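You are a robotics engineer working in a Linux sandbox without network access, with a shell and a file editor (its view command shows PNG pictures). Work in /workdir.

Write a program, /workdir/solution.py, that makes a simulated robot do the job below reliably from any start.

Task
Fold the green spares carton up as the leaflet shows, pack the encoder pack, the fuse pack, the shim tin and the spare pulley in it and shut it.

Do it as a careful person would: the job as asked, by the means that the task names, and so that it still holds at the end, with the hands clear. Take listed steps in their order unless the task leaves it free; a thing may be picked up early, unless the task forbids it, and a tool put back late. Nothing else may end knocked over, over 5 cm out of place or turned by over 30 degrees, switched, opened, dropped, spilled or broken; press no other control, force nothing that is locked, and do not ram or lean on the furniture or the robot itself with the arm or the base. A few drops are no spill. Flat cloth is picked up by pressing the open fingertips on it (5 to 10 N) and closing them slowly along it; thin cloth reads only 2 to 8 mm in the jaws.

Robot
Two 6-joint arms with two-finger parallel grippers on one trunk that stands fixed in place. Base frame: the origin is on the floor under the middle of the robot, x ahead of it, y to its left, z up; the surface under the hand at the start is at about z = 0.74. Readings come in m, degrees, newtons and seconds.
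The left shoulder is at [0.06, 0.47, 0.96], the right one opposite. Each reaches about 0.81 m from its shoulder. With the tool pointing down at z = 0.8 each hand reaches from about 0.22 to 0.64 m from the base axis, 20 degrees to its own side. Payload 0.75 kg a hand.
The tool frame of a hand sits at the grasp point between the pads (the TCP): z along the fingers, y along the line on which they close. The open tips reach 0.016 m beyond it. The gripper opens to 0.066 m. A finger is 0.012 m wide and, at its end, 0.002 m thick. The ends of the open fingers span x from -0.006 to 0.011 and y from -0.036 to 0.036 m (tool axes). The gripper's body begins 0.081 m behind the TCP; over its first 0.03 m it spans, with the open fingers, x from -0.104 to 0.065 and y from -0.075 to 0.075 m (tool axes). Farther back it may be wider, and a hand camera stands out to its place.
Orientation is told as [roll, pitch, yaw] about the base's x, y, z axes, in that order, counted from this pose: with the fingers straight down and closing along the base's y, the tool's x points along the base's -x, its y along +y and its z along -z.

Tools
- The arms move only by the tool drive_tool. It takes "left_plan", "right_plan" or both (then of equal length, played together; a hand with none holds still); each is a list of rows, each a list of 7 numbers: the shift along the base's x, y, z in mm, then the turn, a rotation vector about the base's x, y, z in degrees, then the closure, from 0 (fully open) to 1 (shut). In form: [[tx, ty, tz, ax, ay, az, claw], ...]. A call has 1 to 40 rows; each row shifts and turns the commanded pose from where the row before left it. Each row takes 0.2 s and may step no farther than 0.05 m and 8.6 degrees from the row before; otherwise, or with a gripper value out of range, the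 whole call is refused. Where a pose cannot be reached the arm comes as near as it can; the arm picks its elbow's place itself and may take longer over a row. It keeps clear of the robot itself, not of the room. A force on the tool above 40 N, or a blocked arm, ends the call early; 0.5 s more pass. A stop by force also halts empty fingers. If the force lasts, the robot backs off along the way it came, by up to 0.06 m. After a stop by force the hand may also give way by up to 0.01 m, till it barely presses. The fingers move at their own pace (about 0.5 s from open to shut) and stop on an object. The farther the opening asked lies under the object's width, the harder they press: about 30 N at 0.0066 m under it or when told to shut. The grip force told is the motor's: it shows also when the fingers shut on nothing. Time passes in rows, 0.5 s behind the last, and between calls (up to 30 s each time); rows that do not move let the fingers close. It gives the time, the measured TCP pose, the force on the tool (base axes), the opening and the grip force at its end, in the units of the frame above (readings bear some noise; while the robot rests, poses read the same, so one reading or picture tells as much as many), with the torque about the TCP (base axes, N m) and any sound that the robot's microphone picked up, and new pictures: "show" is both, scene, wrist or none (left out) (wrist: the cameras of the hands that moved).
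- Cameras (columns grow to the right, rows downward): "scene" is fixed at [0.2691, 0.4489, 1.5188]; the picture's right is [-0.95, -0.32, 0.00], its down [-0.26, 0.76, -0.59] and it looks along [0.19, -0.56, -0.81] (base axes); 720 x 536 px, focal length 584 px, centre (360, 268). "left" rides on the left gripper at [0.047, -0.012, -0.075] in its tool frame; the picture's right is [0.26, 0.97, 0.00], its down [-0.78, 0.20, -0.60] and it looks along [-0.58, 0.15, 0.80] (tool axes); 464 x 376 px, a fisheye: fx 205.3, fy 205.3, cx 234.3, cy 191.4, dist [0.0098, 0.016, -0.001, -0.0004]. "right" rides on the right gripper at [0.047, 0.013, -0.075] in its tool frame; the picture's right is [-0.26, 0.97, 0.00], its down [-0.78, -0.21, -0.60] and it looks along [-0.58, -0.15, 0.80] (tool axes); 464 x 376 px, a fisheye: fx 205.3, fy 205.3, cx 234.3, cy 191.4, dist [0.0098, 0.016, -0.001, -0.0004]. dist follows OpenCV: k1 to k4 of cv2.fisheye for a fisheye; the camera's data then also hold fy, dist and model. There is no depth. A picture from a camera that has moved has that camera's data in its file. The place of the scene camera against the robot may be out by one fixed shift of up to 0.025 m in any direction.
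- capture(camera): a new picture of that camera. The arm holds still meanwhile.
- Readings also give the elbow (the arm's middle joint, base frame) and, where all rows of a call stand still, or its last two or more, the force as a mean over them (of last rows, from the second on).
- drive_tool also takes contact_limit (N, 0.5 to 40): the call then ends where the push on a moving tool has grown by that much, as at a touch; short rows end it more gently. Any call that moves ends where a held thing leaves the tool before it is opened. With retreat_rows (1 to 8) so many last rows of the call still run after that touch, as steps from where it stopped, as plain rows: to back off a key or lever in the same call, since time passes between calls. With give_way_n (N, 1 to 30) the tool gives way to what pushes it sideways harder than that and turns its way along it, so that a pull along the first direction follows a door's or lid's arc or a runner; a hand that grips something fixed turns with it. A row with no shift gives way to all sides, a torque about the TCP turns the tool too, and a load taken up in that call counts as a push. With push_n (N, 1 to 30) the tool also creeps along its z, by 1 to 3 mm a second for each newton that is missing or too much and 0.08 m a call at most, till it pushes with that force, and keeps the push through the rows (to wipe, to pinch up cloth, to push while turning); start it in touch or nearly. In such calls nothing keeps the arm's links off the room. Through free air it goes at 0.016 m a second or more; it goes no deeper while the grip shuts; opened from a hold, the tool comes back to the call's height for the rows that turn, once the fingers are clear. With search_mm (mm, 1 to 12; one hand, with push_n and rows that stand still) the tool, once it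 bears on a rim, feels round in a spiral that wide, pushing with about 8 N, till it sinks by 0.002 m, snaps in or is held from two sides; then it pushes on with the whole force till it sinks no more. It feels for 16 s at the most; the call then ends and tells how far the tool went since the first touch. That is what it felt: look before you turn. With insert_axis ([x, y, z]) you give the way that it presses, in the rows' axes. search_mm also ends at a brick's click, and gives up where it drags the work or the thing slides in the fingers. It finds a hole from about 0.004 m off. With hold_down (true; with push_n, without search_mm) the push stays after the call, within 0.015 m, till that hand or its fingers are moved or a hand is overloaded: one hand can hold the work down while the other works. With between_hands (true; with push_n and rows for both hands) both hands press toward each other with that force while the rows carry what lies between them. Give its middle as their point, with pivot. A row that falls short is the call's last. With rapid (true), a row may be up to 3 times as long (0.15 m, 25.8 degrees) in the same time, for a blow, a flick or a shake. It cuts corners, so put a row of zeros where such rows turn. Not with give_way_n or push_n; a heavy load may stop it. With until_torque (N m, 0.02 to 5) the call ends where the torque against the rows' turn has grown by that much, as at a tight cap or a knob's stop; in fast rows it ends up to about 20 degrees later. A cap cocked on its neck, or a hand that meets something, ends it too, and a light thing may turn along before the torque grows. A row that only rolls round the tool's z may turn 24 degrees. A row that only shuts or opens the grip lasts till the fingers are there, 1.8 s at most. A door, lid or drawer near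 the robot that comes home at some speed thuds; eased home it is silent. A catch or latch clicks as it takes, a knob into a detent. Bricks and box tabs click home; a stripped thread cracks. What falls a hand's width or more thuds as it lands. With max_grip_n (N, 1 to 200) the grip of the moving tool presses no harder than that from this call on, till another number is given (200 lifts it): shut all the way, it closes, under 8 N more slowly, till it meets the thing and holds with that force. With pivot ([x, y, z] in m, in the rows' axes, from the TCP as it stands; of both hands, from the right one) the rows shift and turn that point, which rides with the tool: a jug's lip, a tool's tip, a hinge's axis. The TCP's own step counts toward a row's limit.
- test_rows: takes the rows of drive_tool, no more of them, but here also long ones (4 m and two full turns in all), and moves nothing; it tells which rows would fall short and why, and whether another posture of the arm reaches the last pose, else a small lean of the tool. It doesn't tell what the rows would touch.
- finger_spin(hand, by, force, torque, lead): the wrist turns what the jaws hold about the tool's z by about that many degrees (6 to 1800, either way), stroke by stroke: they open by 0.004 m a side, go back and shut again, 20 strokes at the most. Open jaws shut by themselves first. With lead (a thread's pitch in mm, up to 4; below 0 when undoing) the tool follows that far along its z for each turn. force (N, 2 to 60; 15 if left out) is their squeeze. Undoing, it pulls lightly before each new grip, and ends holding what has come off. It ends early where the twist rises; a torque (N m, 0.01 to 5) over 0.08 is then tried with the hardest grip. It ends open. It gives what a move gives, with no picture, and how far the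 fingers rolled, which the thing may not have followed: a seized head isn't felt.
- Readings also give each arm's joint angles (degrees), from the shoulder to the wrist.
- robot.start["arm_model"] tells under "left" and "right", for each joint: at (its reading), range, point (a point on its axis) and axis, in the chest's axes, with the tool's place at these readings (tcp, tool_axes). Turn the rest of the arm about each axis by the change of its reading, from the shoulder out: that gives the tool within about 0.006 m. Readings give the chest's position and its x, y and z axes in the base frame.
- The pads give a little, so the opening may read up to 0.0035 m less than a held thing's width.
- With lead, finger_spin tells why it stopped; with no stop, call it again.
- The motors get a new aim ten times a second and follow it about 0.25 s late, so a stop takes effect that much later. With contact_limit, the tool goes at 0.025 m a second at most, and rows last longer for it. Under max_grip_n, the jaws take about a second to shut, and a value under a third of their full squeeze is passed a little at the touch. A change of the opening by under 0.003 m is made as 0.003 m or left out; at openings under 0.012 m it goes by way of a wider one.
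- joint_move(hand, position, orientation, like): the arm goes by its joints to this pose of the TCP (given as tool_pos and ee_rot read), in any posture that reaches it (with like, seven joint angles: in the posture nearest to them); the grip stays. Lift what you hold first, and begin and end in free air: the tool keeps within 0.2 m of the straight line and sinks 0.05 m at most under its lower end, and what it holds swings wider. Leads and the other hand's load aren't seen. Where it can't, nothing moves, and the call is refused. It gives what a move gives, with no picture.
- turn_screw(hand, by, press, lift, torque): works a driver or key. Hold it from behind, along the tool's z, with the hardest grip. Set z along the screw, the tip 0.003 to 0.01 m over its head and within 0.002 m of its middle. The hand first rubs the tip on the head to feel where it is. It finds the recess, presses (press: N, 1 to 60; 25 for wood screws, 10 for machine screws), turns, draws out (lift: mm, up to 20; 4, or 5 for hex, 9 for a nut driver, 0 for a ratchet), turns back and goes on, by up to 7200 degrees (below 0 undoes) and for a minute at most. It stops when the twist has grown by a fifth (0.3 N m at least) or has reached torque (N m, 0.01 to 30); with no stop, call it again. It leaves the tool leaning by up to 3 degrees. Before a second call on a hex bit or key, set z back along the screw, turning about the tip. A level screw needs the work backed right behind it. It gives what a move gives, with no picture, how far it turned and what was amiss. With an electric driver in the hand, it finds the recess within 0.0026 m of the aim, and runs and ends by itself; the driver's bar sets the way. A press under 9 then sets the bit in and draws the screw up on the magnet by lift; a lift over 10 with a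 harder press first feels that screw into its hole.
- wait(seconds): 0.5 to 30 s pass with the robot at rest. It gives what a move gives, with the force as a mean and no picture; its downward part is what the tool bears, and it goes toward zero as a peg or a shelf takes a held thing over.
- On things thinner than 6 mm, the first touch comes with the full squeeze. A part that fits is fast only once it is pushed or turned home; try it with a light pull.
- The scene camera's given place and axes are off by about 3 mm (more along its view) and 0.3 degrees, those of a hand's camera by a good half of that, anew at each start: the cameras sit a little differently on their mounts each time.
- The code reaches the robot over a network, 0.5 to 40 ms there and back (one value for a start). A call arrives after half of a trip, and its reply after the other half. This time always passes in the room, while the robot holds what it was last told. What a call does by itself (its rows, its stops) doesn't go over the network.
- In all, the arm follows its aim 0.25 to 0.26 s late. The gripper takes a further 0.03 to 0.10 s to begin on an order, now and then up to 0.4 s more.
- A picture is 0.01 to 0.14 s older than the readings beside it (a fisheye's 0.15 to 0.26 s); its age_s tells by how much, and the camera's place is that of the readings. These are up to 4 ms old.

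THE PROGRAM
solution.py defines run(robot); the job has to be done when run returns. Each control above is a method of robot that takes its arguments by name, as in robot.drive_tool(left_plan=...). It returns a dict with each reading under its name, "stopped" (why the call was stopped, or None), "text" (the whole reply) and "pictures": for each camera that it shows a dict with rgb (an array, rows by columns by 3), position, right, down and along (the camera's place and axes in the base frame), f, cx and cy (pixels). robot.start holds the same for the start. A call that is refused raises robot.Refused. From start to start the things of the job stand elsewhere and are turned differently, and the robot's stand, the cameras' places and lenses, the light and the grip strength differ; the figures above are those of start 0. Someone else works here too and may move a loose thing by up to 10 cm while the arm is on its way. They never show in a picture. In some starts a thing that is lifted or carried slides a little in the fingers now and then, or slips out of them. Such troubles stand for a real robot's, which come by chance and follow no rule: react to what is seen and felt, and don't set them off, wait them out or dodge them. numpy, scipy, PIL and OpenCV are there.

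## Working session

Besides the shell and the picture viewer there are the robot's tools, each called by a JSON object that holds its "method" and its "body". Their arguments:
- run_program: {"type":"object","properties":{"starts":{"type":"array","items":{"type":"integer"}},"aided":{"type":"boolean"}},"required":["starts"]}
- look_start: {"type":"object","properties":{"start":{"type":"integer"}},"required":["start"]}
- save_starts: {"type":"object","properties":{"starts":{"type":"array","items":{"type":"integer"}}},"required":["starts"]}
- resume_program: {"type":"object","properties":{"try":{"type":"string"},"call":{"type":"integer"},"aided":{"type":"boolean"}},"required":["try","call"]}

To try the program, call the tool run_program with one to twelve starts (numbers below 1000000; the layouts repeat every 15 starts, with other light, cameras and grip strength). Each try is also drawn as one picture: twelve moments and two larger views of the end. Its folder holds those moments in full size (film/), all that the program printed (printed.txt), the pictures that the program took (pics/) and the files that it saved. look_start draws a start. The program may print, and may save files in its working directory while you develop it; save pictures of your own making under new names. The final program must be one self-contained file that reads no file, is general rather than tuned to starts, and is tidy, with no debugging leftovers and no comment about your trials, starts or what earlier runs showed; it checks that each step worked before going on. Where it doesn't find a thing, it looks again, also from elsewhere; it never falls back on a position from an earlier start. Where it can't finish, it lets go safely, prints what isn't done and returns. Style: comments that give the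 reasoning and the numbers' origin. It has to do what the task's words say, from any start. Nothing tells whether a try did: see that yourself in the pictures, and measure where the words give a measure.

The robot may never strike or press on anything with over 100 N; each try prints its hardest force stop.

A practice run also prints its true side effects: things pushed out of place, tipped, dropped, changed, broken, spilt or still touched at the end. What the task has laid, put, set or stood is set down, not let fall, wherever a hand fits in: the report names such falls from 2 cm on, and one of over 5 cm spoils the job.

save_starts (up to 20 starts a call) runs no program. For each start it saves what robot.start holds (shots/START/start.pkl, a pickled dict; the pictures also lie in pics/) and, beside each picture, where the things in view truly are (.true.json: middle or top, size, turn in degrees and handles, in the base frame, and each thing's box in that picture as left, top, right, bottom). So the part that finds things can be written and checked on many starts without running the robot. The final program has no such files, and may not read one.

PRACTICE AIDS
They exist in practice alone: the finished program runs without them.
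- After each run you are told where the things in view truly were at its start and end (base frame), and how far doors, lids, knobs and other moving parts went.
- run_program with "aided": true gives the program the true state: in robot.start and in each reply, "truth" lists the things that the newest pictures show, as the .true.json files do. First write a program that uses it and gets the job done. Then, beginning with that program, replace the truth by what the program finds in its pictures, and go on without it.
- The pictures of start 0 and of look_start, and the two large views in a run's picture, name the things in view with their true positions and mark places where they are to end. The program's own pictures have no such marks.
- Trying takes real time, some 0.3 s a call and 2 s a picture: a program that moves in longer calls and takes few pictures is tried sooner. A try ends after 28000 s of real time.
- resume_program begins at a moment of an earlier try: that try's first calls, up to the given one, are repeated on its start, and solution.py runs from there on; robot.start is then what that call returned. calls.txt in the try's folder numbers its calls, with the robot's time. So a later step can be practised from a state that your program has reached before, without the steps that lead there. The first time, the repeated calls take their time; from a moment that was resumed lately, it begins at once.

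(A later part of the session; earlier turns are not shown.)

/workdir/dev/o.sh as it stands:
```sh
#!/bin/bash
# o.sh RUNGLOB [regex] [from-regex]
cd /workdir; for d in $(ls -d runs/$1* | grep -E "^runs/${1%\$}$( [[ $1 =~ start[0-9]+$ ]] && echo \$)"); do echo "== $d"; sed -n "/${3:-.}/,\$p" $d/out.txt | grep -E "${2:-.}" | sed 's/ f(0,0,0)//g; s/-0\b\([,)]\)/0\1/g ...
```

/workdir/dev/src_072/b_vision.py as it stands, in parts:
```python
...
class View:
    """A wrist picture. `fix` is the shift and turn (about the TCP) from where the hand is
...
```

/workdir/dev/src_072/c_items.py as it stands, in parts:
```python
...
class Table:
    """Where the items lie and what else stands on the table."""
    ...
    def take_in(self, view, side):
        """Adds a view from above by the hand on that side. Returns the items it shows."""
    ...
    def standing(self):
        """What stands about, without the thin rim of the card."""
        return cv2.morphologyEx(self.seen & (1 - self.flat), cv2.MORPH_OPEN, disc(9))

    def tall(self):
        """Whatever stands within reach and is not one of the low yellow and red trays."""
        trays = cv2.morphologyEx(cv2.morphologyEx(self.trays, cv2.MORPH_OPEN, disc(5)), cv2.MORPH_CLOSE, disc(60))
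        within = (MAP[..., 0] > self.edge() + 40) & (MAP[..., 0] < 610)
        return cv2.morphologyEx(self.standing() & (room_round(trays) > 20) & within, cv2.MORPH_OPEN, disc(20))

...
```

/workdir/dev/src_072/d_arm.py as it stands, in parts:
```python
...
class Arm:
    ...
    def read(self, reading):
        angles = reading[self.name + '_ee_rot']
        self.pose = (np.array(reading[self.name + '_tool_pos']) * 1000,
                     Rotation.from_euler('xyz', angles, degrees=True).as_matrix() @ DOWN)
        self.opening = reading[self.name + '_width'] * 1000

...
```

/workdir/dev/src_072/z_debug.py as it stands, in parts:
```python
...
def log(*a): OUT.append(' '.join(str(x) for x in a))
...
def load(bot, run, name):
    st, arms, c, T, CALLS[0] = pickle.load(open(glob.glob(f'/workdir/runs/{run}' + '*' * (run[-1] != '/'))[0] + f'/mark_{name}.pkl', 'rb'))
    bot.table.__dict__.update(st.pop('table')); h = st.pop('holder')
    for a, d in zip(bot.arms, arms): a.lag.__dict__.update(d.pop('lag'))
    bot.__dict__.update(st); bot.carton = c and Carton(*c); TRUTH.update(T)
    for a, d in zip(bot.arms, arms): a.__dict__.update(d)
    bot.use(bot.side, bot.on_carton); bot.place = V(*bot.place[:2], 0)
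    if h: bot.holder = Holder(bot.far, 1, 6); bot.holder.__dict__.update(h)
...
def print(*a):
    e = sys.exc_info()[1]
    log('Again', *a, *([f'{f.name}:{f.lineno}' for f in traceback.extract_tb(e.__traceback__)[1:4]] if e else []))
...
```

{"method": "run_program", "body": {"starts": [1,7,9,10,11,14], "aided": true}}

```text
start 1: the program ran to its end; ended at 1080 s after 616 calls; force stops 0; side effects: none; picture: runs/073_start1/film.png
truly, at the start (base frame, m): green spares carton middle [0.362, 0.058, 0.741], turned -95.0 degrees; encoder pack middle [0.614, 0.195, 0.749], turned 67.0 degrees; green spares carton inside top [0.363, 0.057, 0.743], turned -95.0 degrees; fuse pack middle [0.483, -0.164, 0.749], turned -27.0 degrees; shim tin middle [0.281, -0.13, 0.749], turned 125.0 degrees; spare pulley middle [0.265, 0.32, 0.748], turned 142.0 degrees; green spares carton right side middle [0.352, -0.055, 0.741], turned to 0.0 degrees (shut 90.0, open 0.0); green spares carton right front ear middle [0.267, -0.048, 0.741], turned to -0.0 degrees (shut 90.0, open 0.0); green spares carton right back ear middle [0.435, -0.062, 0.741], turned to 0.0 degrees (shut 90.0, open 0.0); green spares carton left side middle [0.371, 0.17, 0.741], turned to 0.0 degrees (shut 90.0, open 0.0); green spares carton front wall middle [0.279, 0.064, 0.741], turned to -0.0 degrees (shut 90.0, open 0.0); green spares carton back wall middle [0.445, 0.051, 0.741], turned to -0.0 degrees (shut 90.0, open 0.0); green spares carton left front ear middle [0.286, 0.177, 0.741], turned to -0.0 degrees (shut 90.0, open 0.0); green spares carton wall top middle [0.254, 0.066, 0.741], turned to -0.0 degrees (shut 90.0, open 0.0); green spares carton right lid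 wing middle [0.517, -0.058, 0.741], turned to 0.0 degrees (shut 90.0, open 0.0); green spares carton left back ear middle [0.453, 0.163, 0.741], turned to 0.0 degrees (shut 90.0, open 0.0)
truly, at the end (base frame, m): green spares carton inside top [0.392, -0.031, 0.743], turned -3.0 degrees; green spares carton wall top middle [0.389, -0.091, 0.785], turned to 83.6 degrees (shut 90.0, open 0.0); green spares carton front wall middle [0.389, -0.094, 0.763], turned to 89.3 degrees (shut 90.0, open 0.0); green spares carton inner wall middle [0.389, -0.087, 0.764], turned to 95.4 degrees (shut 90.0, open 0.0); green spares carton lid flap middle [0.389, -0.083, 0.765], turned to 85.5 degrees (shut 90.0, open 0.0); scrap tray middle [0.505, -0.27, 0.754], turned -90.0 degrees; green spares carton lid middle [0.392, -0.026, 0.783], turned to 94.1 degrees (shut 90.0, open 0.0); yellow tray middle [0.405, 0.37, 0.752], turned -180.0 degrees; green spares carton back wall middle [0.395, 0.03, 0.763], turned to 87.2 degrees (shut 90.0, open 0.0); green wheel middle [0.455, -0.43, 0.901], turned -90.0 degrees; roller spacer middle [0.455, -0.43, 0.882], turned -90.0 degrees; roller spacer middle [0.455, -0.43, 0.92], turned -90.0 degrees; roller bearing middle [0.455, -0.43, 0.937], turned -90.0 degrees; orange wheel middle [0.455, -0.43, 0.863], turned -90.0 degrees; roller spacer middle [0.455, -0.43, 0.845], turned -90.0 degrees; green spares carton right side middle [0.483, -0.037, 0.763], turned to 91.1 degrees (shut 90.0, open 0.0)
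truly, parts that move: green spares carton right side turns from 90 (shut) to 0 (open) degrees: 0 at the start, 0 to 159.3 on the way, 91.1 at the end; green spares carton right front ear turns from 90 (shut) to 0 (open) degrees: -0 at the start, -74.7 to 140 on the way, 89.6 at the end; green spares carton right back ear turns from 90 (shut) to 0 (open) degrees: 0 at the start, -74.7 to 162.8 on the way, 89.4 at the end; green spares carton left side turns from 90 (shut) to 0 (open) degrees: 0 at the start, 0 to 160.9 on the way, 90.7 at the end; green spares carton front wall turns from 90 (shut) to 0 (open) degrees: -0 at the start, -0 to 90.7 on the way, 89.3 at the end; green spares carton back wall turns from 90 (shut) to 0 (open) degrees: -0 at the start, -0.6 to 90.6 on the way, 87.2 at the end; green spares carton left front ear turns from 90 (shut) to 0 (open) degrees: -0 at the start, -78.9 to 137.9 on the way, 89.6 at the end; green spares carton wall top turns from 90 (shut) to 0 (open) degrees: -0 at the start, -0 to 98.6 on the way, 83.6 at the end

start 7: the program ran to its end; ended at 186 s after 118 calls; force stops 0; side effects: kit tin is still touched; rol nut is still touched; picture: runs/073_start7/film.png
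truly, at the start (base frame, m): green spares carton middle [0.378, 0.119, 0.741], turned -90.0 degrees; encoder pack middle [0.292, 0.309, 0.749], turned -34.0 degrees; green spares carton inside top [0.38, 0.119, 0.743], turned -90.0 degrees; fuse pack middle [0.341, -0.165, 0.749], turned 42.0 degrees; shim tin middle [0.561, -0.067, 0.749], turned 93.0 degrees; spare pulley middle [0.551, 0.32, 0.748], turned 26.0 degrees; green spares carton right side middle [0.379, 0.006, 0.741], turned to 0.0 degrees (shut 90.0, open 0.0); green spares carton right front ear middle [0.293, 0.005, 0.741], turned to -0.0 degrees (shut 90.0, open 0.0); green spares carton right back ear middle [0.461, 0.006, 0.741], turned to 0.0 degrees (shut 90.0, open 0.0); green spares carton front wall middle [0.295, 0.118, 0.741], turned to -0.0 degrees (shut 90.0, open 0.0); green spares carton left side middle [0.377, 0.232, 0.741], turned to 0.0 degrees (shut 90.0, open 0.0); yellow tray middle [0.405, 0.42, 0.752], turned -180.0 degrees; scrap tray middle [0.505, -0.22, 0.754], turned -90.0 degrees; green spares carton wall top middle [0.27, 0.118, 0.741], turned to -0.0 degrees (shut 90.0, open 0.0); green spares carton left back ear middle [0.46, 0.232, 0.741], turned to 0.0 degrees (shut 90.0, open 0.0); green spares carton inner wall middle [0.245, 0.118, 0.741], turned to 0.0 degrees (shut 90.0, open 0.0)
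truly, at the end (base frame, m): green spares carton middle [0.378, 0.119, 0.741], turned -90.0 degrees; encoder pack middle [0.292, 0.309, 0.749], turned -34.0 degrees; green spares carton inside top [0.38, 0.119, 0.743], turned -90.0 degrees; fuse pack middle [0.35, -0.228, 0.749], turned 1.0 degrees; shim tin middle [0.575, -0.355, 0.777], turned 95.0 degrees; spare pulley middle [0.551, 0.32, 0.748], turned 26.0 degrees; scrap tray middle [0.505, -0.22, 0.754], turned -90.0 degrees; roller leaflet middle [0.754, -0.38, 0.873], turned -90.0 degrees; green spares carton back wall middle [0.461, 0.119, 0.741], turned to -0.0 degrees (shut 90.0, open 0.0); green spares carton lid middle [0.539, 0.12, 0.741], turned to -0.0 degrees (shut 90.0, open 0.0); green spares carton right back ear middle [0.461, 0.006, 0.741], turned to 0.0 degrees (shut 90.0, open 0.0); green spares carton right lid wing middle [0.542, 0.017, 0.741], turned to 0.0 degrees (shut 90.0, open 0.0); green spares carton left back ear middle [0.46, 0.232, 0.741], turned to 0.0 degrees (shut 90.0, open 0.0); green spares carton left lid wing middle [0.541, 0.223, 0.741], turned to 0.0 degrees (shut 90.0, open 0.0); green spares carton right side middle [0.379, 0.006, 0.741], turned to 0.0 degrees (shut 90.0, open 0.0); green spares carton lid flap middle [0.613, 0.12, 0.741], turned to 0.0 degrees (shut 90.0, open 0.0)
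truly, parts that move: green spares carton right side turns from 90 (shut) to 0 (open) degrees: 0 at the start, 0 to 0 on the way, 0 at the end; green spares carton right front ear turns from 90 (shut) to 0 (open) degrees: -0 at the start, -0 to -0 on the way, -0 at the end; green spares carton right back ear turns from 90 (shut) to 0 (open) degrees: 0 at the start, 0 to 0 on the way, 0 at the end; green spares carton front wall turns from 90 (shut) to 0 (open) degrees: -0 at the start, -0 to -0 on the way, -0 at the end; green spares carton left side turns from 90 (shut) to 0 (open) degrees: 0 at the start, 0 to 0 on the way, 0 at the end; green spares carton wall top turns from 90 (shut) to 0 (open) degrees: -0 at the start, -0 to -0 on the way, -0 at the end; green spares carton left back ear turns from 90 (shut) to 0 (open) degrees: 0 at the start, 0 to 0 on the way, 0 at the end; green spares carton inner wall turns from 90 (shut) to 0 (open) degrees: 0 at the start, 0 to 0 on the way, 0 at the end
solution.py:592: RuntimeWarning: overflow encountered in multiply
  return cv2.distanceTransform((taken == 0).astype('u1'), cv2.DIST_L2, 5) * CELL

start 9: the program ran to its end; ended at 1045 s after 607 calls; force stops 0; side effects: none; picture: runs/073_start9/film.png
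truly, at the start (base frame, m): green spares carton middle [0.354, 0.025, 0.741], turned -86.0 degrees; encoder pack middle [0.384, 0.191, 0.749], turned -86.0 degrees; green spares carton inside top [0.356, 0.025, 0.743], turned -86.0 degrees; fuse pack middle [0.431, -0.191, 0.749], turned -102.0 degrees; shim tin middle [0.293, -0.195, 0.749], turned -70.0 degrees; spare pulley middle [0.567, 0.194, 0.748], turned 90.0 degrees; green spares carton right side middle [0.361, -0.088, 0.741], turned to 0.0 degrees (shut 90.0, open 0.0); green spares carton right back ear middle [0.444, -0.082, 0.741], turned to 0.0 degrees (shut 90.0, open 0.0); green spares carton right front ear middle [0.276, -0.093, 0.741], turned to -0.0 degrees (shut 90.0, open 0.0); roller bearing middle [0.455, -0.48, 0.937], turned -90.0 degrees; green spares carton left side middle [0.347, 0.138, 0.741], turned to 0.0 degrees (shut 90.0, open 0.0); roller spacer middle [0.455, -0.48, 0.92], turned -90.0 degrees; scrap tray middle [0.505, -0.32, 0.754], turned -90.0 degrees; green spares carton left front ear middle [0.261, 0.132, 0.741], turned to -0.0 degrees (shut 90.0, open 0.0); green wheel middle [0.455, -0.48, 0.901], turned -90.0 degrees; green spares carton right lid wing middle [0.524, -0.067, 0.741], turned to 0.0 degrees (shut 90.0, open 0.0)
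truly, at the end (base frame, m): green spares carton inside top [0.392, -0.025, 0.743], turned -2.0 degrees; green spares carton wall top middle [0.389, -0.086, 0.785], turned to 83.3 degrees (shut 90.0, open 0.0); green spares carton front wall middle [0.389, -0.089, 0.763], turned to 89.4 degrees (shut 90.0, open 0.0); green spares carton inner wall middle [0.39, -0.082, 0.764], turned to 95.7 degrees (shut 90.0, open 0.0); green spares carton lid flap middle [0.39, -0.077, 0.767], turned to 86.5 degrees (shut 90.0, open 0.0); yellow tray middle [0.405, 0.32, 0.752], turned -180.0 degrees; scrap tray middle [0.505, -0.32, 0.754], turned -90.0 degrees; green spares carton back wall middle [0.394, 0.036, 0.763], turned to 87.1 degrees (shut 90.0, open 0.0); green spares carton lid middle [0.392, -0.02, 0.784], turned to 92.9 degrees (shut 90.0, open 0.0); green spares carton right side middle [0.482, -0.031, 0.763], turned to 91.7 degrees (shut 90.0, open 0.0); green spares carton left lid wing middle [0.306, -0.019, 0.769], turned to 93.5 degrees (shut 90.0, open 0.0); green spares carton left side middle [0.301, -0.023, 0.763], turned to 91.6 degrees (shut 90.0, open 0.0); green wheel middle [0.455, -0.48, 0.901], turned -90.0 degrees; roller spacer middle [0.455, -0.48, 0.92], turned -90.0 degrees; roller bearing middle [0.455, -0.48, 0.937], turned -90.0 degrees; orange wheel middle [0.455, -0.48, 0.863], turned -90.0 degrees
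truly, parts that move: green spares carton right side turns from 90 (shut) to 0 (open) degrees: 0 at the start, 0 to 160.5 on the way, 91.7 at the end; green spares carton right back ear turns from 90 (shut) to 0 (open) degrees: 0 at the start, -78.1 to 159.4 on the way, 89.4 at the end; green spares carton right front ear turns from 90 (shut) to 0 (open) degrees: -0 at the start, -78.1 to 143.2 on the way, 89.6 at the end; green spares carton left side turns from 90 (shut) to 0 (open) degrees: 0 at the start, 0 to 160.1 on the way, 91.6 at the end; green spares carton left front ear turns from 90 (shut) to 0 (open) degrees: -0 at the start, -77.1 to 142.2 on the way, 89.6 at the end; green spares carton right lid wing turns from 90 (shut) to 0 (open) degrees: 0 at the start, 0 to 170.6 on the way, 101 at the end; green spares carton left back ear turns from 90 (shut) to 0 (open) degrees: 0 at the start, -77 to 160.7 on the way, 89.4 at the end; green spares carton left lid wing turns from 90 (shut) to 0 (open) degrees: 0 at the start, 0 to 172 on the way, 93.5 at the end

start 10: the program ran to its end; ended at 1007 s after 586 calls; force stops 0; side effects: none; picture: runs/073_start10/film.png
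truly, at the start (base frame, m): green spares carton middle [0.355, 0.05, 0.741], turned -85.0 degrees; encoder pack middle [0.324, 0.261, 0.749], turned -90.0 degrees; green spares carton inside top [0.357, 0.05, 0.743], turned -85.0 degrees; fuse pack middle [0.27, -0.176, 0.749], turned 95.0 degrees; shim tin middle [0.411, -0.112, 0.749], turned 1.0 degrees; spare pulley middle [0.477, 0.261, 0.748], turned -169.0 degrees; green spares carton right side middle [0.365, -0.063, 0.741], turned to 0.0 degrees (shut 90.0, open 0.0); green spares carton right front ear middle [0.28, -0.07, 0.741], turned to -0.0 degrees (shut 90.0, open 0.0); green spares carton right back ear middle [0.448, -0.055, 0.741], turned to 0.0 degrees (shut 90.0, open 0.0); green spares carton front wall middle [0.272, 0.043, 0.741], turned to -0.0 degrees (shut 90.0, open 0.0); green spares carton wall top middle [0.248, 0.04, 0.741], turned to -0.0 degrees (shut 90.0, open 0.0); green spares carton left side middle [0.345, 0.163, 0.741], turned to 0.0 degrees (shut 90.0, open 0.0); green spares carton back wall middle [0.438, 0.057, 0.741], turned to -0.0 degrees (shut 90.0, open 0.0); green spares carton inner wall middle [0.223, 0.038, 0.741], turned to -0.0 degrees (shut 90.0, open 0.0); green spares carton left back ear middle [0.428, 0.17, 0.741], turned to 0.0 degrees (shut 90.0, open 0.0); green spares carton right lid wing middle [0.528, -0.038, 0.741], turned to 0.0 degrees (shut 90.0, open 0.0)
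truly, at the end (base frame, m): green spares carton inside top [0.384, -0.03, 0.743], turned 0.0 degrees; green spares carton wall top middle [0.384, -0.091, 0.785], turned to 82.3 degrees (shut 90.0, open 0.0); green spares carton front wall middle [0.384, -0.094, 0.763], turned to 89.4 degrees (shut 90.0, open 0.0); green spares carton inner wall middle [0.384, -0.087, 0.764], turned to 96.7 degrees (shut 90.0, open 0.0); green spares carton lid flap middle [0.384, -0.082, 0.767], turned to 86.3 degrees (shut 90.0, open 0.0); scrap tray middle [0.505, -0.27, 0.754], turned -90.0 degrees; green spares carton lid middle [0.384, -0.025, 0.784], turned to 93.1 degrees (shut 90.0, open 0.0); green spares carton back wall middle [0.383, 0.031, 0.763], turned to 87.1 degrees (shut 90.0, open 0.0); yellow tray middle [0.405, 0.37, 0.752], turned -180.0 degrees; green wheel middle [0.455, -0.43, 0.901], turned -90.0 degrees; roller spacer middle [0.455, -0.43, 0.92], turned -90.0 degrees; roller bearing middle [0.455, -0.43, 0.937], turned -90.0 degrees; orange wheel middle [0.455, -0.43, 0.863], turned -90.0 degrees; roller thumb nut middle [0.455, -0.43, 0.95], turned -90.0 degrees; roller spacer middle [0.455, -0.43, 0.845], turned -90.0 degrees; green spares carton right side middle [0.475, -0.032, 0.763], turned to 91.4 degrees (shut 90.0, open 0.0)
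truly, parts that move: green spares carton right side turns from 90 (shut) to 0 (open) degrees: 0 at the start, 0 to 160.7 on the way, 91.4 at the end; green spares carton right front ear turns from 90 (shut) to 0 (open) degrees: -0 at the start, -78.8 to 143.1 on the way, 89.6 at the end; green spares carton right back ear turns from 90 (shut) to 0 (open) degrees: 0 at the start, -78.8 to 162.8 on the way, 89.4 at the end; green spares carton front wall turns from 90 (shut) to 0 (open) degrees: -0 at the start, -0 to 90.7 on the way, 89.4 at the end; green spares carton wall top turns from 90 (shut) to 0 (open) degrees: -0 at the start, -0 to 97.8 on the way, 82.3 at the end; green spares carton left side turns from 90 (shut) to 0 (open) degrees: 0 at the start, 0 to 160.5 on the way, 90.7 at the end; green spares carton back wall turns from 90 (shut) to 0 (open) degrees: -0 at the start, -0.4 to 90.6 on the way, 87.1 at the end; green spares carton inner wall turns from 90 (shut) to 0 (open) degrees: -0 at the start, -0 to 109.9 on the way, 96.7 at the end

start 11: the program ran to its end; ended at 977 s after 565 calls; force stops 0; side effects: none; picture: runs/073_start11/film.png
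truly, at the start (base frame, m): green spares carton middle [0.357, 0.089, 0.741], turned -98.0 degrees; encoder pack middle [0.456, 0.271, 0.749], turned -116.0 degrees; green spares carton inside top [0.359, 0.088, 0.743], turned -98.0 degrees; fuse pack middle [0.31, -0.125, 0.749], turned 5.0 degrees; shim tin middle [0.336, -0.244, 0.749], turned 46.0 degrees; spare pulley middle [0.311, 0.277, 0.748], turned 69.0 degrees; green spares carton right side middle [0.341, -0.023, 0.741], turned to 0.0 degrees (shut 90.0, open 0.0); green spares carton right back ear middle [0.422, -0.035, 0.741], turned to 0.0 degrees (shut 90.0, open 0.0); green spares carton right front ear middle [0.256, -0.011, 0.741], turned to -0.0 degrees (shut 90.0, open 0.0); green spares carton left side middle [0.373, 0.201, 0.741], turned to 0.0 degrees (shut 90.0, open 0.0); green spares carton right lid wing middle [0.504, -0.037, 0.741], turned to 0.0 degrees (shut 90.0, open 0.0); green spares carton left back ear middle [0.455, 0.188, 0.741], turned to 0.0 degrees (shut 90.0, open 0.0); green spares carton left front ear middle [0.289, 0.213, 0.741], turned to -0.0 degrees (shut 90.0, open 0.0); yellow tray middle [0.405, 0.37, 0.752], turned -180.0 degrees; green spares carton back wall middle [0.439, 0.077, 0.741], turned to -0.0 degrees (shut 90.0, open 0.0); green spares carton front wall middle [0.275, 0.101, 0.741], turned to -0.0 degrees (shut 90.0, open 0.0)
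truly, at the end (base frame, m): green spares carton middle [0.387, -0.031, 0.741], turned -1.0 degrees; encoder pack middle [0.339, -0.046, 0.752], turned -92.0 degrees; green spares carton inside top [0.387, -0.029, 0.743], turned -1.0 degrees; fuse pack middle [0.439, -0.012, 0.752], turned 90.0 degrees; shim tin middle [0.386, -0.004, 0.752], turned 123.0 degrees; spare pulley middle [0.396, -0.057, 0.751], turned 143.0 degrees; green spares carton left front ear middle [0.322, -0.088, 0.762], turned to 89.6 degrees (shut 90.0, open 0.0); green spares carton lid flap middle [0.39, 0.136, 0.865], turned to 69.8 degrees (shut 90.0, open 0.0); green spares carton left side middle [0.296, -0.03, 0.763], turned to 91.4 degrees (shut 90.0, open 0.0); green spares carton wall top middle [0.386, -0.09, 0.785], turned to 84.1 degrees (shut 90.0, open 0.0); green spares carton inner wall middle [0.386, -0.086, 0.764], turned to 94.9 degrees (shut 90.0, open 0.0); green spares carton front wall middle [0.386, -0.093, 0.763], turned to 89.3 degrees (shut 90.0, open 0.0); green spares carton left back ear middle [0.322, 0.028, 0.762], turned to 90.0 degrees (shut 90.0, open 0.0); green spares carton lid middle [0.39, 0.102, 0.81], turned to 0.1 degrees (shut 90.0, open 0.0); green spares carton right lid wing middle [0.474, 0.092, 0.823], turned to 99.3 degrees (shut 90.0, open 0.0); green spares carton left lid wing middle [0.303, 0.095, 0.824], turned to 92.8 degrees (shut 90.0, open 0.0)
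truly, parts that move: green spares carton right side turns from 90 (shut) to 0 (open) degrees: 0 at the start, 0 to 160.4 on the way, 91.4 at the end; green spares carton right back ear turns from 90 (shut) to 0 (open) degrees: 0 at the start, -77.8 to 162.6 on the way, 95.4 at the end; green spares carton right front ear turns from 90 (shut) to 0 (open) degrees: -0 at the start, -77.8 to 141.2 on the way, 89.6 at the end; green spares carton left side turns from 90 (shut) to 0 (open) degrees: 0 at the start, 0 to 160 on the way, 91.4 at the end; green spares carton right lid wing turns from 90 (shut) to 0 (open) degrees: 0 at the start, 0 to 170.7 on the way, 99.3 at the end; green spares carton left back ear turns from 90 (shut) to 0 (open) degrees: 0 at the start, -76.4 to 158.9 on the way, 90 at the end; green spares carton left front ear turns from 90 (shut) to 0 (open) degrees: -0 at the start, -76.5 to 145 on the way, 89.6 at the end; green spares carton back wall turns from 90 (shut) to 0 (open) degrees: -0 at the start, -0.5 to 46.7 on the way, 43.8 at the end

start 14: the program ran to its end; ended at 1046 s after 604 calls; force stops 0; side effects: none; picture: runs/073_start14/film.png
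truly, at the start (base frame, m): green spares carton middle [0.374, 0.015, 0.741], turned -94.0 degrees; encoder pack middle [0.345, 0.214, 0.749], turned 73.0 degrees; green spares carton inside top [0.376, 0.015, 0.743], turned -94.0 degrees; fuse pack middle [0.414, -0.17, 0.749], turned -75.0 degrees; shim tin middle [0.313, -0.155, 0.749], turned 166.0 degrees; spare pulley middle [0.634, 0.177, 0.748], turned 144.0 degrees; green spares carton left side middle [0.382, 0.128, 0.741], turned to 0.0 degrees (shut 90.0, open 0.0); green spares carton left back ear middle [0.464, 0.122, 0.741], turned to 0.0 degrees (shut 90.0, open 0.0); green spares carton left front ear middle [0.297, 0.133, 0.741], turned to -0.0 degrees (shut 90.0, open 0.0); green spares carton right side middle [0.366, -0.098, 0.741], turned to 0.0 degrees (shut 90.0, open 0.0); green spares carton back wall middle [0.457, 0.009, 0.741], turned to -0.0 degrees (shut 90.0, open 0.0); green spares carton front wall middle [0.291, 0.02, 0.741], turned to -0.0 degrees (shut 90.0, open 0.0); yellow tray middle [0.405, 0.32, 0.752], turned -180.0 degrees; green spares carton left lid wing middle [0.545, 0.106, 0.741], turned to 0.0 degrees (shut 90.0, open 0.0); green spares carton right back ear middle [0.449, -0.103, 0.741], turned to 0.0 degrees (shut 90.0, open 0.0); green spares carton wall top middle [0.266, 0.022, 0.741], turned to -0.0 degrees (shut 90.0, open 0.0)
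truly, at the end (base frame, m): green spares carton middle [0.388, -0.023, 0.741], turned -2.0 degrees; green spares carton inside top [0.388, -0.021, 0.743], turned -2.0 degrees; green spares carton wall top middle [0.385, -0.081, 0.785], turned to 83.5 degrees (shut 90.0, open 0.0); green spares carton front wall middle [0.385, -0.084, 0.763], turned to 89.4 degrees (shut 90.0, open 0.0); yellow tray middle [0.405, 0.32, 0.752], turned -180.0 degrees; green spares carton lid flap middle [0.386, -0.073, 0.77], turned to 87.5 degrees (shut 90.0, open 0.0); green spares carton inner wall middle [0.386, -0.077, 0.764], turned to 95.5 degrees (shut 90.0, open 0.0); green spares carton back wall middle [0.391, 0.04, 0.763], turned to 87.0 degrees (shut 90.0, open 0.0); scrap tray middle [0.505, -0.32, 0.754], turned -90.0 degrees; green spares carton lid middle [0.388, -0.015, 0.786], turned to 91.8 degrees (shut 90.0, open 0.0); green spares carton right side middle [0.479, -0.027, 0.763], turned to 91.7 degrees (shut 90.0, open 0.0); green spares carton left lid wing middle [0.303, -0.015, 0.77], turned to 98.3 degrees (shut 90.0, open 0.0); green spares carton left side middle [0.297, -0.019, 0.763], turned to 91.0 degrees (shut 90.0, open 0.0); green wheel middle [0.455, -0.48, 0.901], turned -90.0 degrees; roller spacer middle [0.455, -0.48, 0.882], turned -90.0 degrees; roller bearing middle [0.455, -0.48, 0.937], turned -90.0 degrees
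truly, parts that move: green spares carton left side turns from 90 (shut) to 0 (open) degrees: 0 at the start, 0 to 160.1 on the way, 91 at the end; green spares carton left back ear turns from 90 (shut) to 0 (open) degrees: 0 at the start, -76.8 to 158.3 on the way, 89.4 at the end; green spares carton left front ear turns from 90 (shut) to 0 (open) degrees: -0 at the start, -76.8 to 138.1 on the way, 89.6 at the end; green spares carton right side turns from 90 (shut) to 0 (open) degrees: 0 at the start, -0.1 to 160.7 on the way, 91.7 at the end; green spares carton back wall turns from 90 (shut) to 0 (open) degrees: -0 at the start, -0.2 to 90.7 on the way, 87 at the end; green spares carton front wall turns from 90 (shut) to 0 (open) degrees: -0 at the start, -0 to 90.7 on the way, 89.4 at the end; green spares carton left lid wing turns from 90 (shut) to 0 (open) degrees: 0 at the start, 0 to 172 on the way, 98.3 at the end; green spares carton right back ear turns from 90 (shut) to 0 (open) degrees: 0 at the start, -78.7 to 157.8 on the way, 89.4 at the end
```

```bash
cd /workdir; for s in 1 7 9 10 11 14; do W=170 dev/o.sh 073_start$s "Again|FAIL|CRASH|END|end\+30" | sed -E 's/(lbe|rbe|wt|iw)=[0-9~]+ //g; s/ from .*//'; done; W=150 dev/o.sh 073_start7 "lay_aside:1... R|set_down.*leant" | head -5
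```

```text
== runs/073_start1
Again Trying to clear a place: stopped in row 8 (right hand): the held thing left the tool; the commanded pose is now the measured one make_room:1257 lay_aside:1239 glide
Again Trying to pack the fuse pack: stopped in row 5 (right hand): the held thing left the tool; the commanded pose is now the measured one pack:1859 put_in:1873 glide:93
   >> #102 end+30 true (392,-33,87) est None  bw=87 l=94 llw=93 rlw=99 lf=86
END t=1080 calls=616 pics=103 real=1051 cpu=32
== runs/073_start7
Again Trying to clear a place: the shim tin does not get down make_room:1257 lay_aside:1240 set_down:1201
Again Trying to clear a place: the shim tin does not get down make_room:1257 lay_aside:1240 set_down:1201
Again Trying to clear a place: the shim tin does not get down make_room:1257 lay_aside:1240 set_down:1201
Again Trying to clear a place: the shim tin does not get down make_room:1257 lay_aside:1240 set_down:1201
FAIL gave up: clear a place 2267
END t=186 calls=118 pics=34 real=175 cpu=13
== runs/073_start9
   >> #95 end+30 true (392,-27,88) est None  bw=87 l=93 llw=94 rlw=101 lf=86
END t=1045 calls=607 pics=96 real=1035 cpu=28
== runs/073_start10
   >> #97 end+30 true (384,-32,90) est None  bw=87 l=93 llw=94 rlw=96 lf=86
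END t=1007 calls=586 pics=98 real=1002 cpu=28
== runs/073_start11
Again Trying to fold the right wing: the right wing stands at 45 degrees only fold_wing:1793 check_fold:1368
Again Trying to crease the lid: the carton does not look as expected crease_lid:1916 grip_front:1666 approach:986
Again Trying to crease the lid: the carton does not look as expected crease_lid:1916 grip_front:1666 approach:986
Again Trying to crease the lid: the carton does not look as expected crease_lid:1916 grip_front:1666 approach:986
Again Trying to crease the lid: the carton does not look as expected crease_lid:1916 grip_front:1666 approach:986
FAIL gave up: crease the lid 2267
END t=977 calls=565 pics=90 real=945 cpu=36
== runs/073_start14
   >> #97 end+30 true (388,-23,88) est None  bw=87 l=92 llw=98 rlw=97 lf=88
END t=1046 calls=604 pics=98 real=1028 cpu=28
== runs/073_start7
[21] lay_aside:1239 R(353,-226,45) e(-0.3,0.5,-0.5) F(4,3,-4) w33/7 
[40] lay_aside:1239 R(572,-351,41) e(-0.2,-0.1,-3.5) F(10,3,-5) w39/6 
[41] set_down:1195 R(572,-352,32) e(-0.1,-0.5,3.2) F(-2,0,5) w39/7 the right forearm leant on something, up to 5 N 
[42] set_down:1195 R(572,-351,31) e(0.4,0.1,2.1) F(-7,-1,5) w39/6 the right forearm leant on something, up to 6 N 
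```

```bash
cd /workdir; cat > /tmp/a.py <<'E'
import sys,glob,pickle
exec(''.join(open(f).read() for f in sorted(glob.glob('/workdir/src/[a-y]_*.py'))))
t=Table(); ims=[]
P=[p for p in pickle.load(open('/workdir/runs/073_start7/log.pkl','rb')) if p['tag'].startswith('survey')][:6]
for i,p in enumerate(P):
    v=View(p['pic'],p['tcp'],p['mount'],p['fix'],(1,)*6); t.take_in(v,1 if p['cam']=='left' else -1)
    if i%2: ims.append(np.dstack([t.standing()*255, t.trays*120+t.seen*60, t.tall()*255]).astype('u1')[::-1,::-1][:,280:]); print(p['tcp'],t.tall().sum())
im=np.hstack(ims+[cv2.resize(P[1]['pic']['rgb'],(420,340))])
cv2.imwrite('/tmp/m.png',cv2.resize(im[...,::-1],None,fx=.75,fy=.75,interpolation=cv2.INTER_AREA))
E
python3 /tmp/a.py; grep -E "crease_lid|grip_front|approach|>>" runs/073_start11/out.txt | tail -4 | cut -c1-220
```

```text
[ 353.  -191.1  991.5] 3227
[ 471.6 -107.5 1000.8] 0
[ 352.7 -190.5  996.4] 0
Again Trying to crease the lid: the carton does not look as expected crease_lid:1916 grip_front:1666 approach:986
[977] grip_front:1666 R(-60,85,67) e(-2.0,-2.2,0.5) f(0,0,0) F(-6,2,3) w36/0 
   >> #89 grip_front:1666 r m0.25 fix(0.5,-3.4,-1.3,-3.1,1.1,-0.2) true (387,-31,89) est (-1.5,-0.4,-0.1)  lbe=90~96 rbe=95~100 fw=89~84 wt=84~89 iw=95~90 bw=44~33 llw=93 rlw=99 lf=70
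Again Trying to crease the lid: the carton does not look as expected crease_lid:1916 grip_front:1666 approach:986
```

View /tmp/m.png

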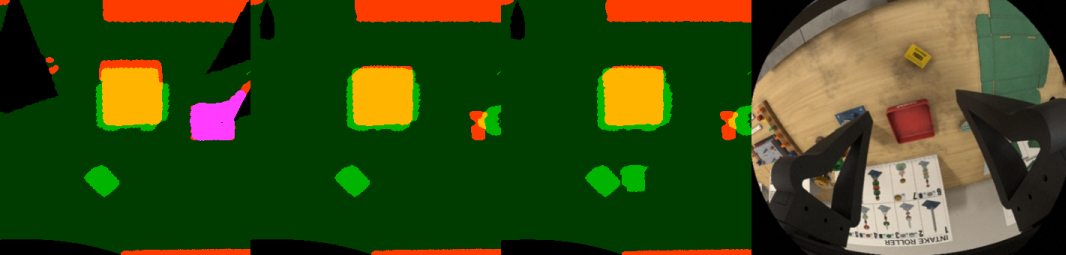

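```bash
cd /workdir; grep -E ">>" runs/073_start11/out.txt | sed -E 's/(lbe|rbe|wt|iw|fw)=[0-9~]+ //g; s/ fix\([^)]*\)//' | tail -13 | cut -c1-150; grep -hE "grip_front.* m0" runs/07[13]*/out.txt | awk '{print $5}' | tr '\n' ' '; cat dev/rl.py | head -20; python3 dev/rl.py "'073_start11',89"
```

```text
   >> #68 put_in:1881 l m0.86 true (352,-7,-1) est (-5.0,-5.1,-0.7)  bw=45 llw=93 rlw=99 lf=70
   >> #70 put_in:1878 r m0.78 true (352,-7,-1) est (-6.4,3.3,1.8)  bw=45 llw=93 rlw=99 lf=70
   >> #71 put_in:1881 r m0.84 true (352,-10,0) est (-7.4,7.3,1.0)  bw=44 llw=93 rlw=99 lf=70
   >> #73 put_in:1878 r m0.80 true (352,-10,0) est (-6.2,7.1,1.1)  bw=44 llw=93 rlw=99 lf=70
   >> #74 put_in:1881 r m0.86 true (352,-9,0) est (-6.3,7.1,0.8)  bw=44 llw=93 rlw=99 lf=70
   >> #76 put_in:1878 l m0.85 true (352,-9,0) est (-6.2,-1.3,-0.7)  bw=44 llw=93 rlw=99 lf=70
   >> #77 put_in:1881 l m0.81 true (352,-9,0) est (-5.2,-3.1,-1.4)  bw=44 llw=93 rlw=99 lf=70
   >> #78 grip_front:1666 r m0.69 true (352,-9,0) est (-0.8,2.9,-0.8)  bw=44 llw=93 rlw=99 lf=70
   >> #79 bring:1694 r m0.81 true (387,-31,89) est (-1.8,6.3,0.5)  bw=44 llw=93 rlw=99 lf=70
   >> #80 grip_front:1666 r m0.26 true (387,-31,89) est (-1.8,6.3,0.5)  bw=44 llw=93 rlw=99 lf=70
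   >> #83 grip_front:1666 r m0.26 true (387,-31,89) est (-1.0,1.5,-0.1)  bw=44~35 llw=93 rlw=99 lf=70
   >> #86 grip_front:1666 r m0.23 true (387,-31,89) est (-3.4,1.2,-0.1)  bw=44~33 llw=93 rlw=99 lf=70
   >> #89 grip_front:1666 r m0.25 true (387,-31,89) est (-1.5,-0.4,-0.1)  bw=44~33 llw=93 rlw=99 lf=70
m0.73 m0.80 m0.81 m0.61 m0.66 m0.69 m0.62 m0.63 m0.83 m0.84 m0.83 m0.83 m0.83 m0.86 m0.77 m0.80 m0.76 m0.77 m0.76 m0.76 m0.90 m0.75 m0.84 m0.78 m0.82 m0.82 m0.80 m0.82 m0.80 m0.81 m0.80 m0.84 m0.78 m0.85 m0.75 m0.70 m0.82 m0.82 m0.80 m0.90 m0.76 m0.82 m0.83 m0.78 m0.82 m0.84 m0.65 m0.74 m0.77 m0.77 m0.69 m0.26 m0.26 m0.23 m0.25 m0.82 m0.80 m0.75 m0.84 m0.86 m0.86 m0.78 m0.80 m0.80 m0.82 m0.76 m0.88 # re-run a logged look: rl.py RUN idx [unsure expr] [angles expr]  -> /tmp/m.png with the model drawn
import sys,pickle,glob,time
src=''.join(open(f).read() for f in sorted(glob.glob('/workdir/src/[a-c]_*.py'))); exec(src)
np.set_printoptions(precision=1,suppress=True,linewidth=200)
def relook(run,i,unsure=None,angles={}):
    p=pickle.load(open(glob.glob(f'/workdir/runs/{run}*')[0]+'/log.pkl','rb'))[i]
    v=View(p['pic'],p['tcp'],p['mount'],p['guess'],(4,4,3,2,2,1.5)); c=Carton(*p['carton']); c.angles.update(angles)
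    moved,un=p.get('args',(True,())); un=un if unsure is None else unsure; t=time.time()
    f=locate(c,v,(6,6,3) if moved else (1,1,.5),un); tr=p.get('true')
    if f is None: sh=c.copy(); search(sh,[v],(108,108,30)); f=locate(sh,v,(20,20,6),un); print('searched')
    print(run,i,f'm{v.match:.2f} {time.time()-t:.1f}s',v.fix,f and f.pose-(tr[0] if tr else 0),f and {n:(round(f.angles[n]),tr and round(tr[1][n])) for n in un})
    im=p['pic']['rgb'].copy(); im=cv2.resize((255*(im/255)**.75).astype('u1'),None,fx=1.5,fy=1.5); d=cv2.resize(draw(f or c,v)*255,None,fx=1.5,fy=1.5)>127
    for q in visible_edges(f or c,v).pixel: cv2.circle(im,(int(q[0]*1.5+.75),int(q[1]*1.5+.75)),2,(255,255,0),-1)
    im[cv2.morphologyEx(d.astype('u1'),cv2.MORPH_GRADIENT,np.ones((2,2),'u1'))>0]=(255,0,255); return im
def show(ims,cols=2):
    ims=ims+[0*ims[0]]*(-len(ims)%cols); cv2.imwrite('/tmp/m.png',np.vstack([np.hstack(ims[i:i+cols]) for i in range(0,len(ims),cols)])[...,::-1])
if __name__=='__main__':
    show([eval('relook('+a+')') for a in sys.argv[1:]])
searched
073_start11 89 m0.25 0.4s [ 0.5 -3.4 -1.3 -3.1  1.1 -0.2] None None
```

View /tmp/m.png

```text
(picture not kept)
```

```bash
cd /workdir; sed -n '95,270p' src/b_vision.py
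```

```text
    scale = distance / cam['f']
    past = np.cross(along, P - eye)
    past *= (np.sign(np.sum(past * out, 1)) / norm(past) * (1.5 * scale + 0.5))[:, None]
    ok = (((1 - cast(R, t, eye, P - 1.2 * out)) * distance < 2) & (abs(breadth) * scale > 0.12)
          & (np.isinf(cast(R, t, eye, P + past)) | cut_shows) & (sample(view.free, pixel) > 0.99))
    return Edges(flat[ok], i[ok], pixel[ok], normal[ok], np.minimum(1.5 * length[ok], 1))


def profile(view, edges, reach):
    """Across each edge point, every half pixel: how surely (0 to 1) and how sharply the
    green ends there, and the offsets."""
    offsets = np.arange(-reach - 2, reach + 2.01, 0.5)
    line = edges.pixel[:, None] + edges.normal[:, None] * offsets[:, None]
    green, contrast = sample(view.green, line), sample(view.contrast, line)
    drop = green[:, :-8] - green[:, 8:]
    ok = (green[:, :-8] > 0.5) & (sample(view.free, line)[:, 4:-4] > 0.99)
    sharp = (contrast[:, 2:-6] - contrast[:, 6:-2]) * ok * (drop > 0.3)
    return np.clip(1.5 * drop, 0, 1) * ok, sharp, offsets[4:-4]


def support(carton, view):
    """Weight of the edge points that should show, and of those that do."""
    edges = visible_edges(carton, view)
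    return edges.weight.sum(), edges.weight @ profile(view, edges, 2)[0].max(1)


def peaks(values, offsets):
    """Place of each row's highest value, between the samples, and that value."""
    k = values.argmax(1).clip(1, len(offsets) - 2)
    a, b, c = (values[np.arange(len(k)), k + j] for j in (-1, 0, 1))
    inside = values.argmax(1) == k
    step = np.clip(0.5 * (a - c) / np.minimum(a - 2 * b + c, -1e-3), -0.5, 0.5)
    return offsets[k] + step * (offsets[1] - offsets[0]), b * inside


def solve(misses, x, guess, trust, weight, reach):
    """Robust least squares on misses(x), in pixels, with a prior on x."""
    r = misses(x)
    J = np.stack([(r - misses(x + 0.01 * d)) / 0.01 for d in np.eye(len(x))], 1)
    for power in (1, 1, 2, 2):
        w = weight / (1 + (r / (0.3 * reach)) ** 2) ** power / (2 * max(1, reach / 4) ** 2)
        H = J.T @ (J * w[:, None]) + np.diag(trust ** -2.)
        x = x + np.linalg.solve(H, J.T @ (w * r) - (x - guess) / trust ** 2)
        r = misses(x)
    return x


def fit(carton, view, guess, pose_trust, angle_trust, reaches, leave_out=()):
    """Moves the carton's pose, the given creases and the view's fix till the edges match."""
    names = list(angle_trust)
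    panels = [i for i in range(len(NAMES)) if i not in leave_out]
    x = np.r_[carton.pose, view.fix, [carton.angles[n] for n in names]]
    x0 = np.r_[guess.pose, view.guess, [guess.angles[n] for n in names]]
    trust = np.r_[pose_trust, view.trust, list(angle_trust.values())]
    for reach in reaches:
        edges = visible_edges(carton, view, panels)
        _, sharp, offsets = profile(view, edges, reach)
        shift, height = peaks(sharp * np.exp(-0.5 * (offsets / (reach + 1)) ** 2 * (reach > 4)), offsets)
        found = edges.pixel + edges.normal * shift[:, None]

        def misses(x):
            carton.pose, view.fix = x[:3], x[3:9]
            carton.angles.update(zip(names, x[9:]))
            R, t = carton.panels()
            P = np.einsum('nij,nj->ni', R[edges.panel], edges.flat) + t[edges.panel]
            return np.sum((found - project(view.camera(), P)) * edges.normal, 1)

        x = solve(misses, x, x0, trust, edges.weight * (height > 4), reach)


def draw(carton, view):
    """Where the model has green in a view: on the panels, but not on their brown cut edges."""
    (R, t), cam = carton.panels(), view.camera()
    image = np.zeros(view.green.shape, 'u1')

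    def pixels(points):
        return np.round(project(cam, points) * 8).astype('i4')

    for i, outline in enumerate(OUTLINES):
        for face in (0, CARD):
            cv2.fillPoly(image, [pixels((outline + face * UP) @ R[i].T + t[i])], 1, shift=3)
    middle = np.einsum('nij,nj->ni', R[EDGE_PANEL], np.c_[EDGE_AT, 0 * EDGE_PANEL + CARD / 2]) + t[EDGE_PANEL]
    out, face = np.einsum('nij,nj->ni', R[EDGE_PANEL], EDGE_OUT), R[EDGE_PANEL, :, 2]
    shows = ((np.sum(out * (cam['at'] - middle), 1) > 0.3 * norm(cam['at'] - middle))
             & (cast(R, t, cam['at'], middle + out) > 1) & (EDGE_CREASE == 0))
    corners = [middle + 1.5 * a * np.cross(out, face) + 1.2 * b * face for a, b in ((1, 1), (1, -1), (-1, -1), (-1, 1))]
    for patch in pixels(np.stack(corners, 1)[shows]):
        cv2.fillConvexPoly(image, patch, 0, shift=3)
    return image


def scan(carton, view, name, low, high):
    """Sets a crease to the angle between low and high that the picture bears out best. It
    leaves the expected angle only for more than a pixel of evidence to the degree."""
    trial, seen = carton.copy(), (2 * view.green.clip(0, 1) - 1) * view.free

    def score(angle):
        trial.angles[name] = angle
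        return np.sum(draw(trial, view) * seen) - abs(angle - carton.angles[name])

    rough = max(np.arange(low, high + 0.1, 2.5), key=score)
    carton.angles[name] = max(rough + V(-1, 0, 1), key=score)


def search(carton, views, spans):
    """Coarse search for the carton within spans (x, y, yaw) of its pose: seen from where
    the cameras are, its panels have to be green and a band of table round it must not be."""
    folded = placed(carton.angles)
    grid = np.mgrid[-176:260:14, -147:148:14].reshape(2, -1).T.astype(float)
    on = np.array([folded[NAMES[i]][0] @ V(*p, CARD) + folded[NAMES[i]][1]
                   for p, i in zip(grid, panel_at(grid)) if i >= 0])
    gap = norm(grid[:, None] - on[:, :2]).min(1)
    off = np.c_[grid, 0 * gap][(gap > 12) & (gap < 32)]
    points, sign = np.r_[on, off], np.r_[np.ones(len(on)), -np.ones(len(off))]
    images = [(cv2.GaussianBlur((2 * v.green.clip(0, 1) - 1) * v.free, (0, 0), 2), v.camera())
              for v in views]
    for steps in ((12, 12, 6), (3, 3, 2)):
        xs, ys, yaws = (c + np.arange(-s, s + 1, d) for c, s, d in zip(carton.pose, spans, steps))
        places = np.stack(np.meshgrid(xs, ys, [TABLE]), -1).reshape(-1, 1, 3)
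        scores = np.array([sum(sample(image, project(cam, places + points @ rz(yaw).T)) @ sign
                               for image, cam in images) for yaw in yaws])
        i, j = np.unravel_index(scores.argmax(), scores.shape)
        carton.pose, spans = V(*places[j, 0, :2], yaws[i]), steps


def locate(carton, view, pose_trust, unsure=()):
    """The carton as a view shows it, starting from what is known, or None if the picture does
    not bear it out. `unsure` gives the range of each crease that may have changed."""
    found, guess = carton.copy(), carton.copy()
    view.fix = view.guess.copy()
    skipped = [i for name in unsure for i in family(name)]
    bent = {n: 2.5 for n in CREASES if abs(found.angles[n]) > 1 and NAMES.index(n) not in skipped}
    fit(found, view, guess, pose_trust, bent, (20, 14, 9, 6, 4, 3, 2), skipped)
    if unsure:
        for name in unsure:
            scan(found, view, name, *unsure[name])
            guess.angles[name] = found.angles[name]
        bent = {n: 2.5 for n in CREASES if abs(found.angles[n]) > 1}
        fit(found, view, guess, pose_trust, bent, (5, 3, 2))
    expected, seen = support(found, view)
    view.match = seen / (expected + 15)
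    return found if view.match > 0.5 else None


# The fingers' outline near the tips, measured in wrist pictures: for each straight edge its
# start (y from the jaw), its direction, a way out of the finger and the stretch used.
FINGER_LINES = [
    ((-1.44, 0, 16), (-0.305, 0.07, -1), (-1, 0, 0), range(3, 36, 2)),
    ((8.21, 2, 16), (0.206, 0.412, -1), (1, 1, 0), range(3, 36, 2)),
    ((0, 0, 15.35), (1, 0, 0), (0, 0, 1), range(7)),
]


def finger_edges(width):
    rows = [np.array([V(*start) + V(0, width / 2, 0) + s * V(*along), along, out]) * [1, side, 1]
            for side in (1, -1) for start, along, out, stretch in FINGER_LINES for s in stretch]
    return np.moveaxis(rows, 1, 0)


def mount_error(view, R, width):
    """How far (tool axes) a wrist camera sits from its given place, by its own fingertips."""
    cam = view.camera()
    at, along, out = (a @ R.T for a in finger_edges(width))
    at, x = at + view.tcp, np.zeros(3)
    for reach in (10, 6, 3, 2):
        pixel = project(cam, at - R @ x)
        normal = (project(cam, at - R @ x + along) - pixel)[:, ::-1] * [1, -1]
        normal *= (np.sign(np.sum((project(cam, at - R @ x + out) - pixel) * normal, 1)) / norm(normal))[:, None]
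        offsets = np.arange(-reach - 1, reach + 1.01, 0.5)
        bright = sample(view.bright, pixel[:, None] + normal[:, None] * offsets[:, None])
        shift, height = peaks(bright[:, 4:] - bright[:, :-4], offsets[2:-2])
        found = pixel + normal * shift[:, None]
        x = solve(lambda x: np.sum((found - project(cam, at - R @ x)) * normal, 1),
                  x, np.zeros(3), np.full(3, 2.), height > 25, reach)
    return x
```

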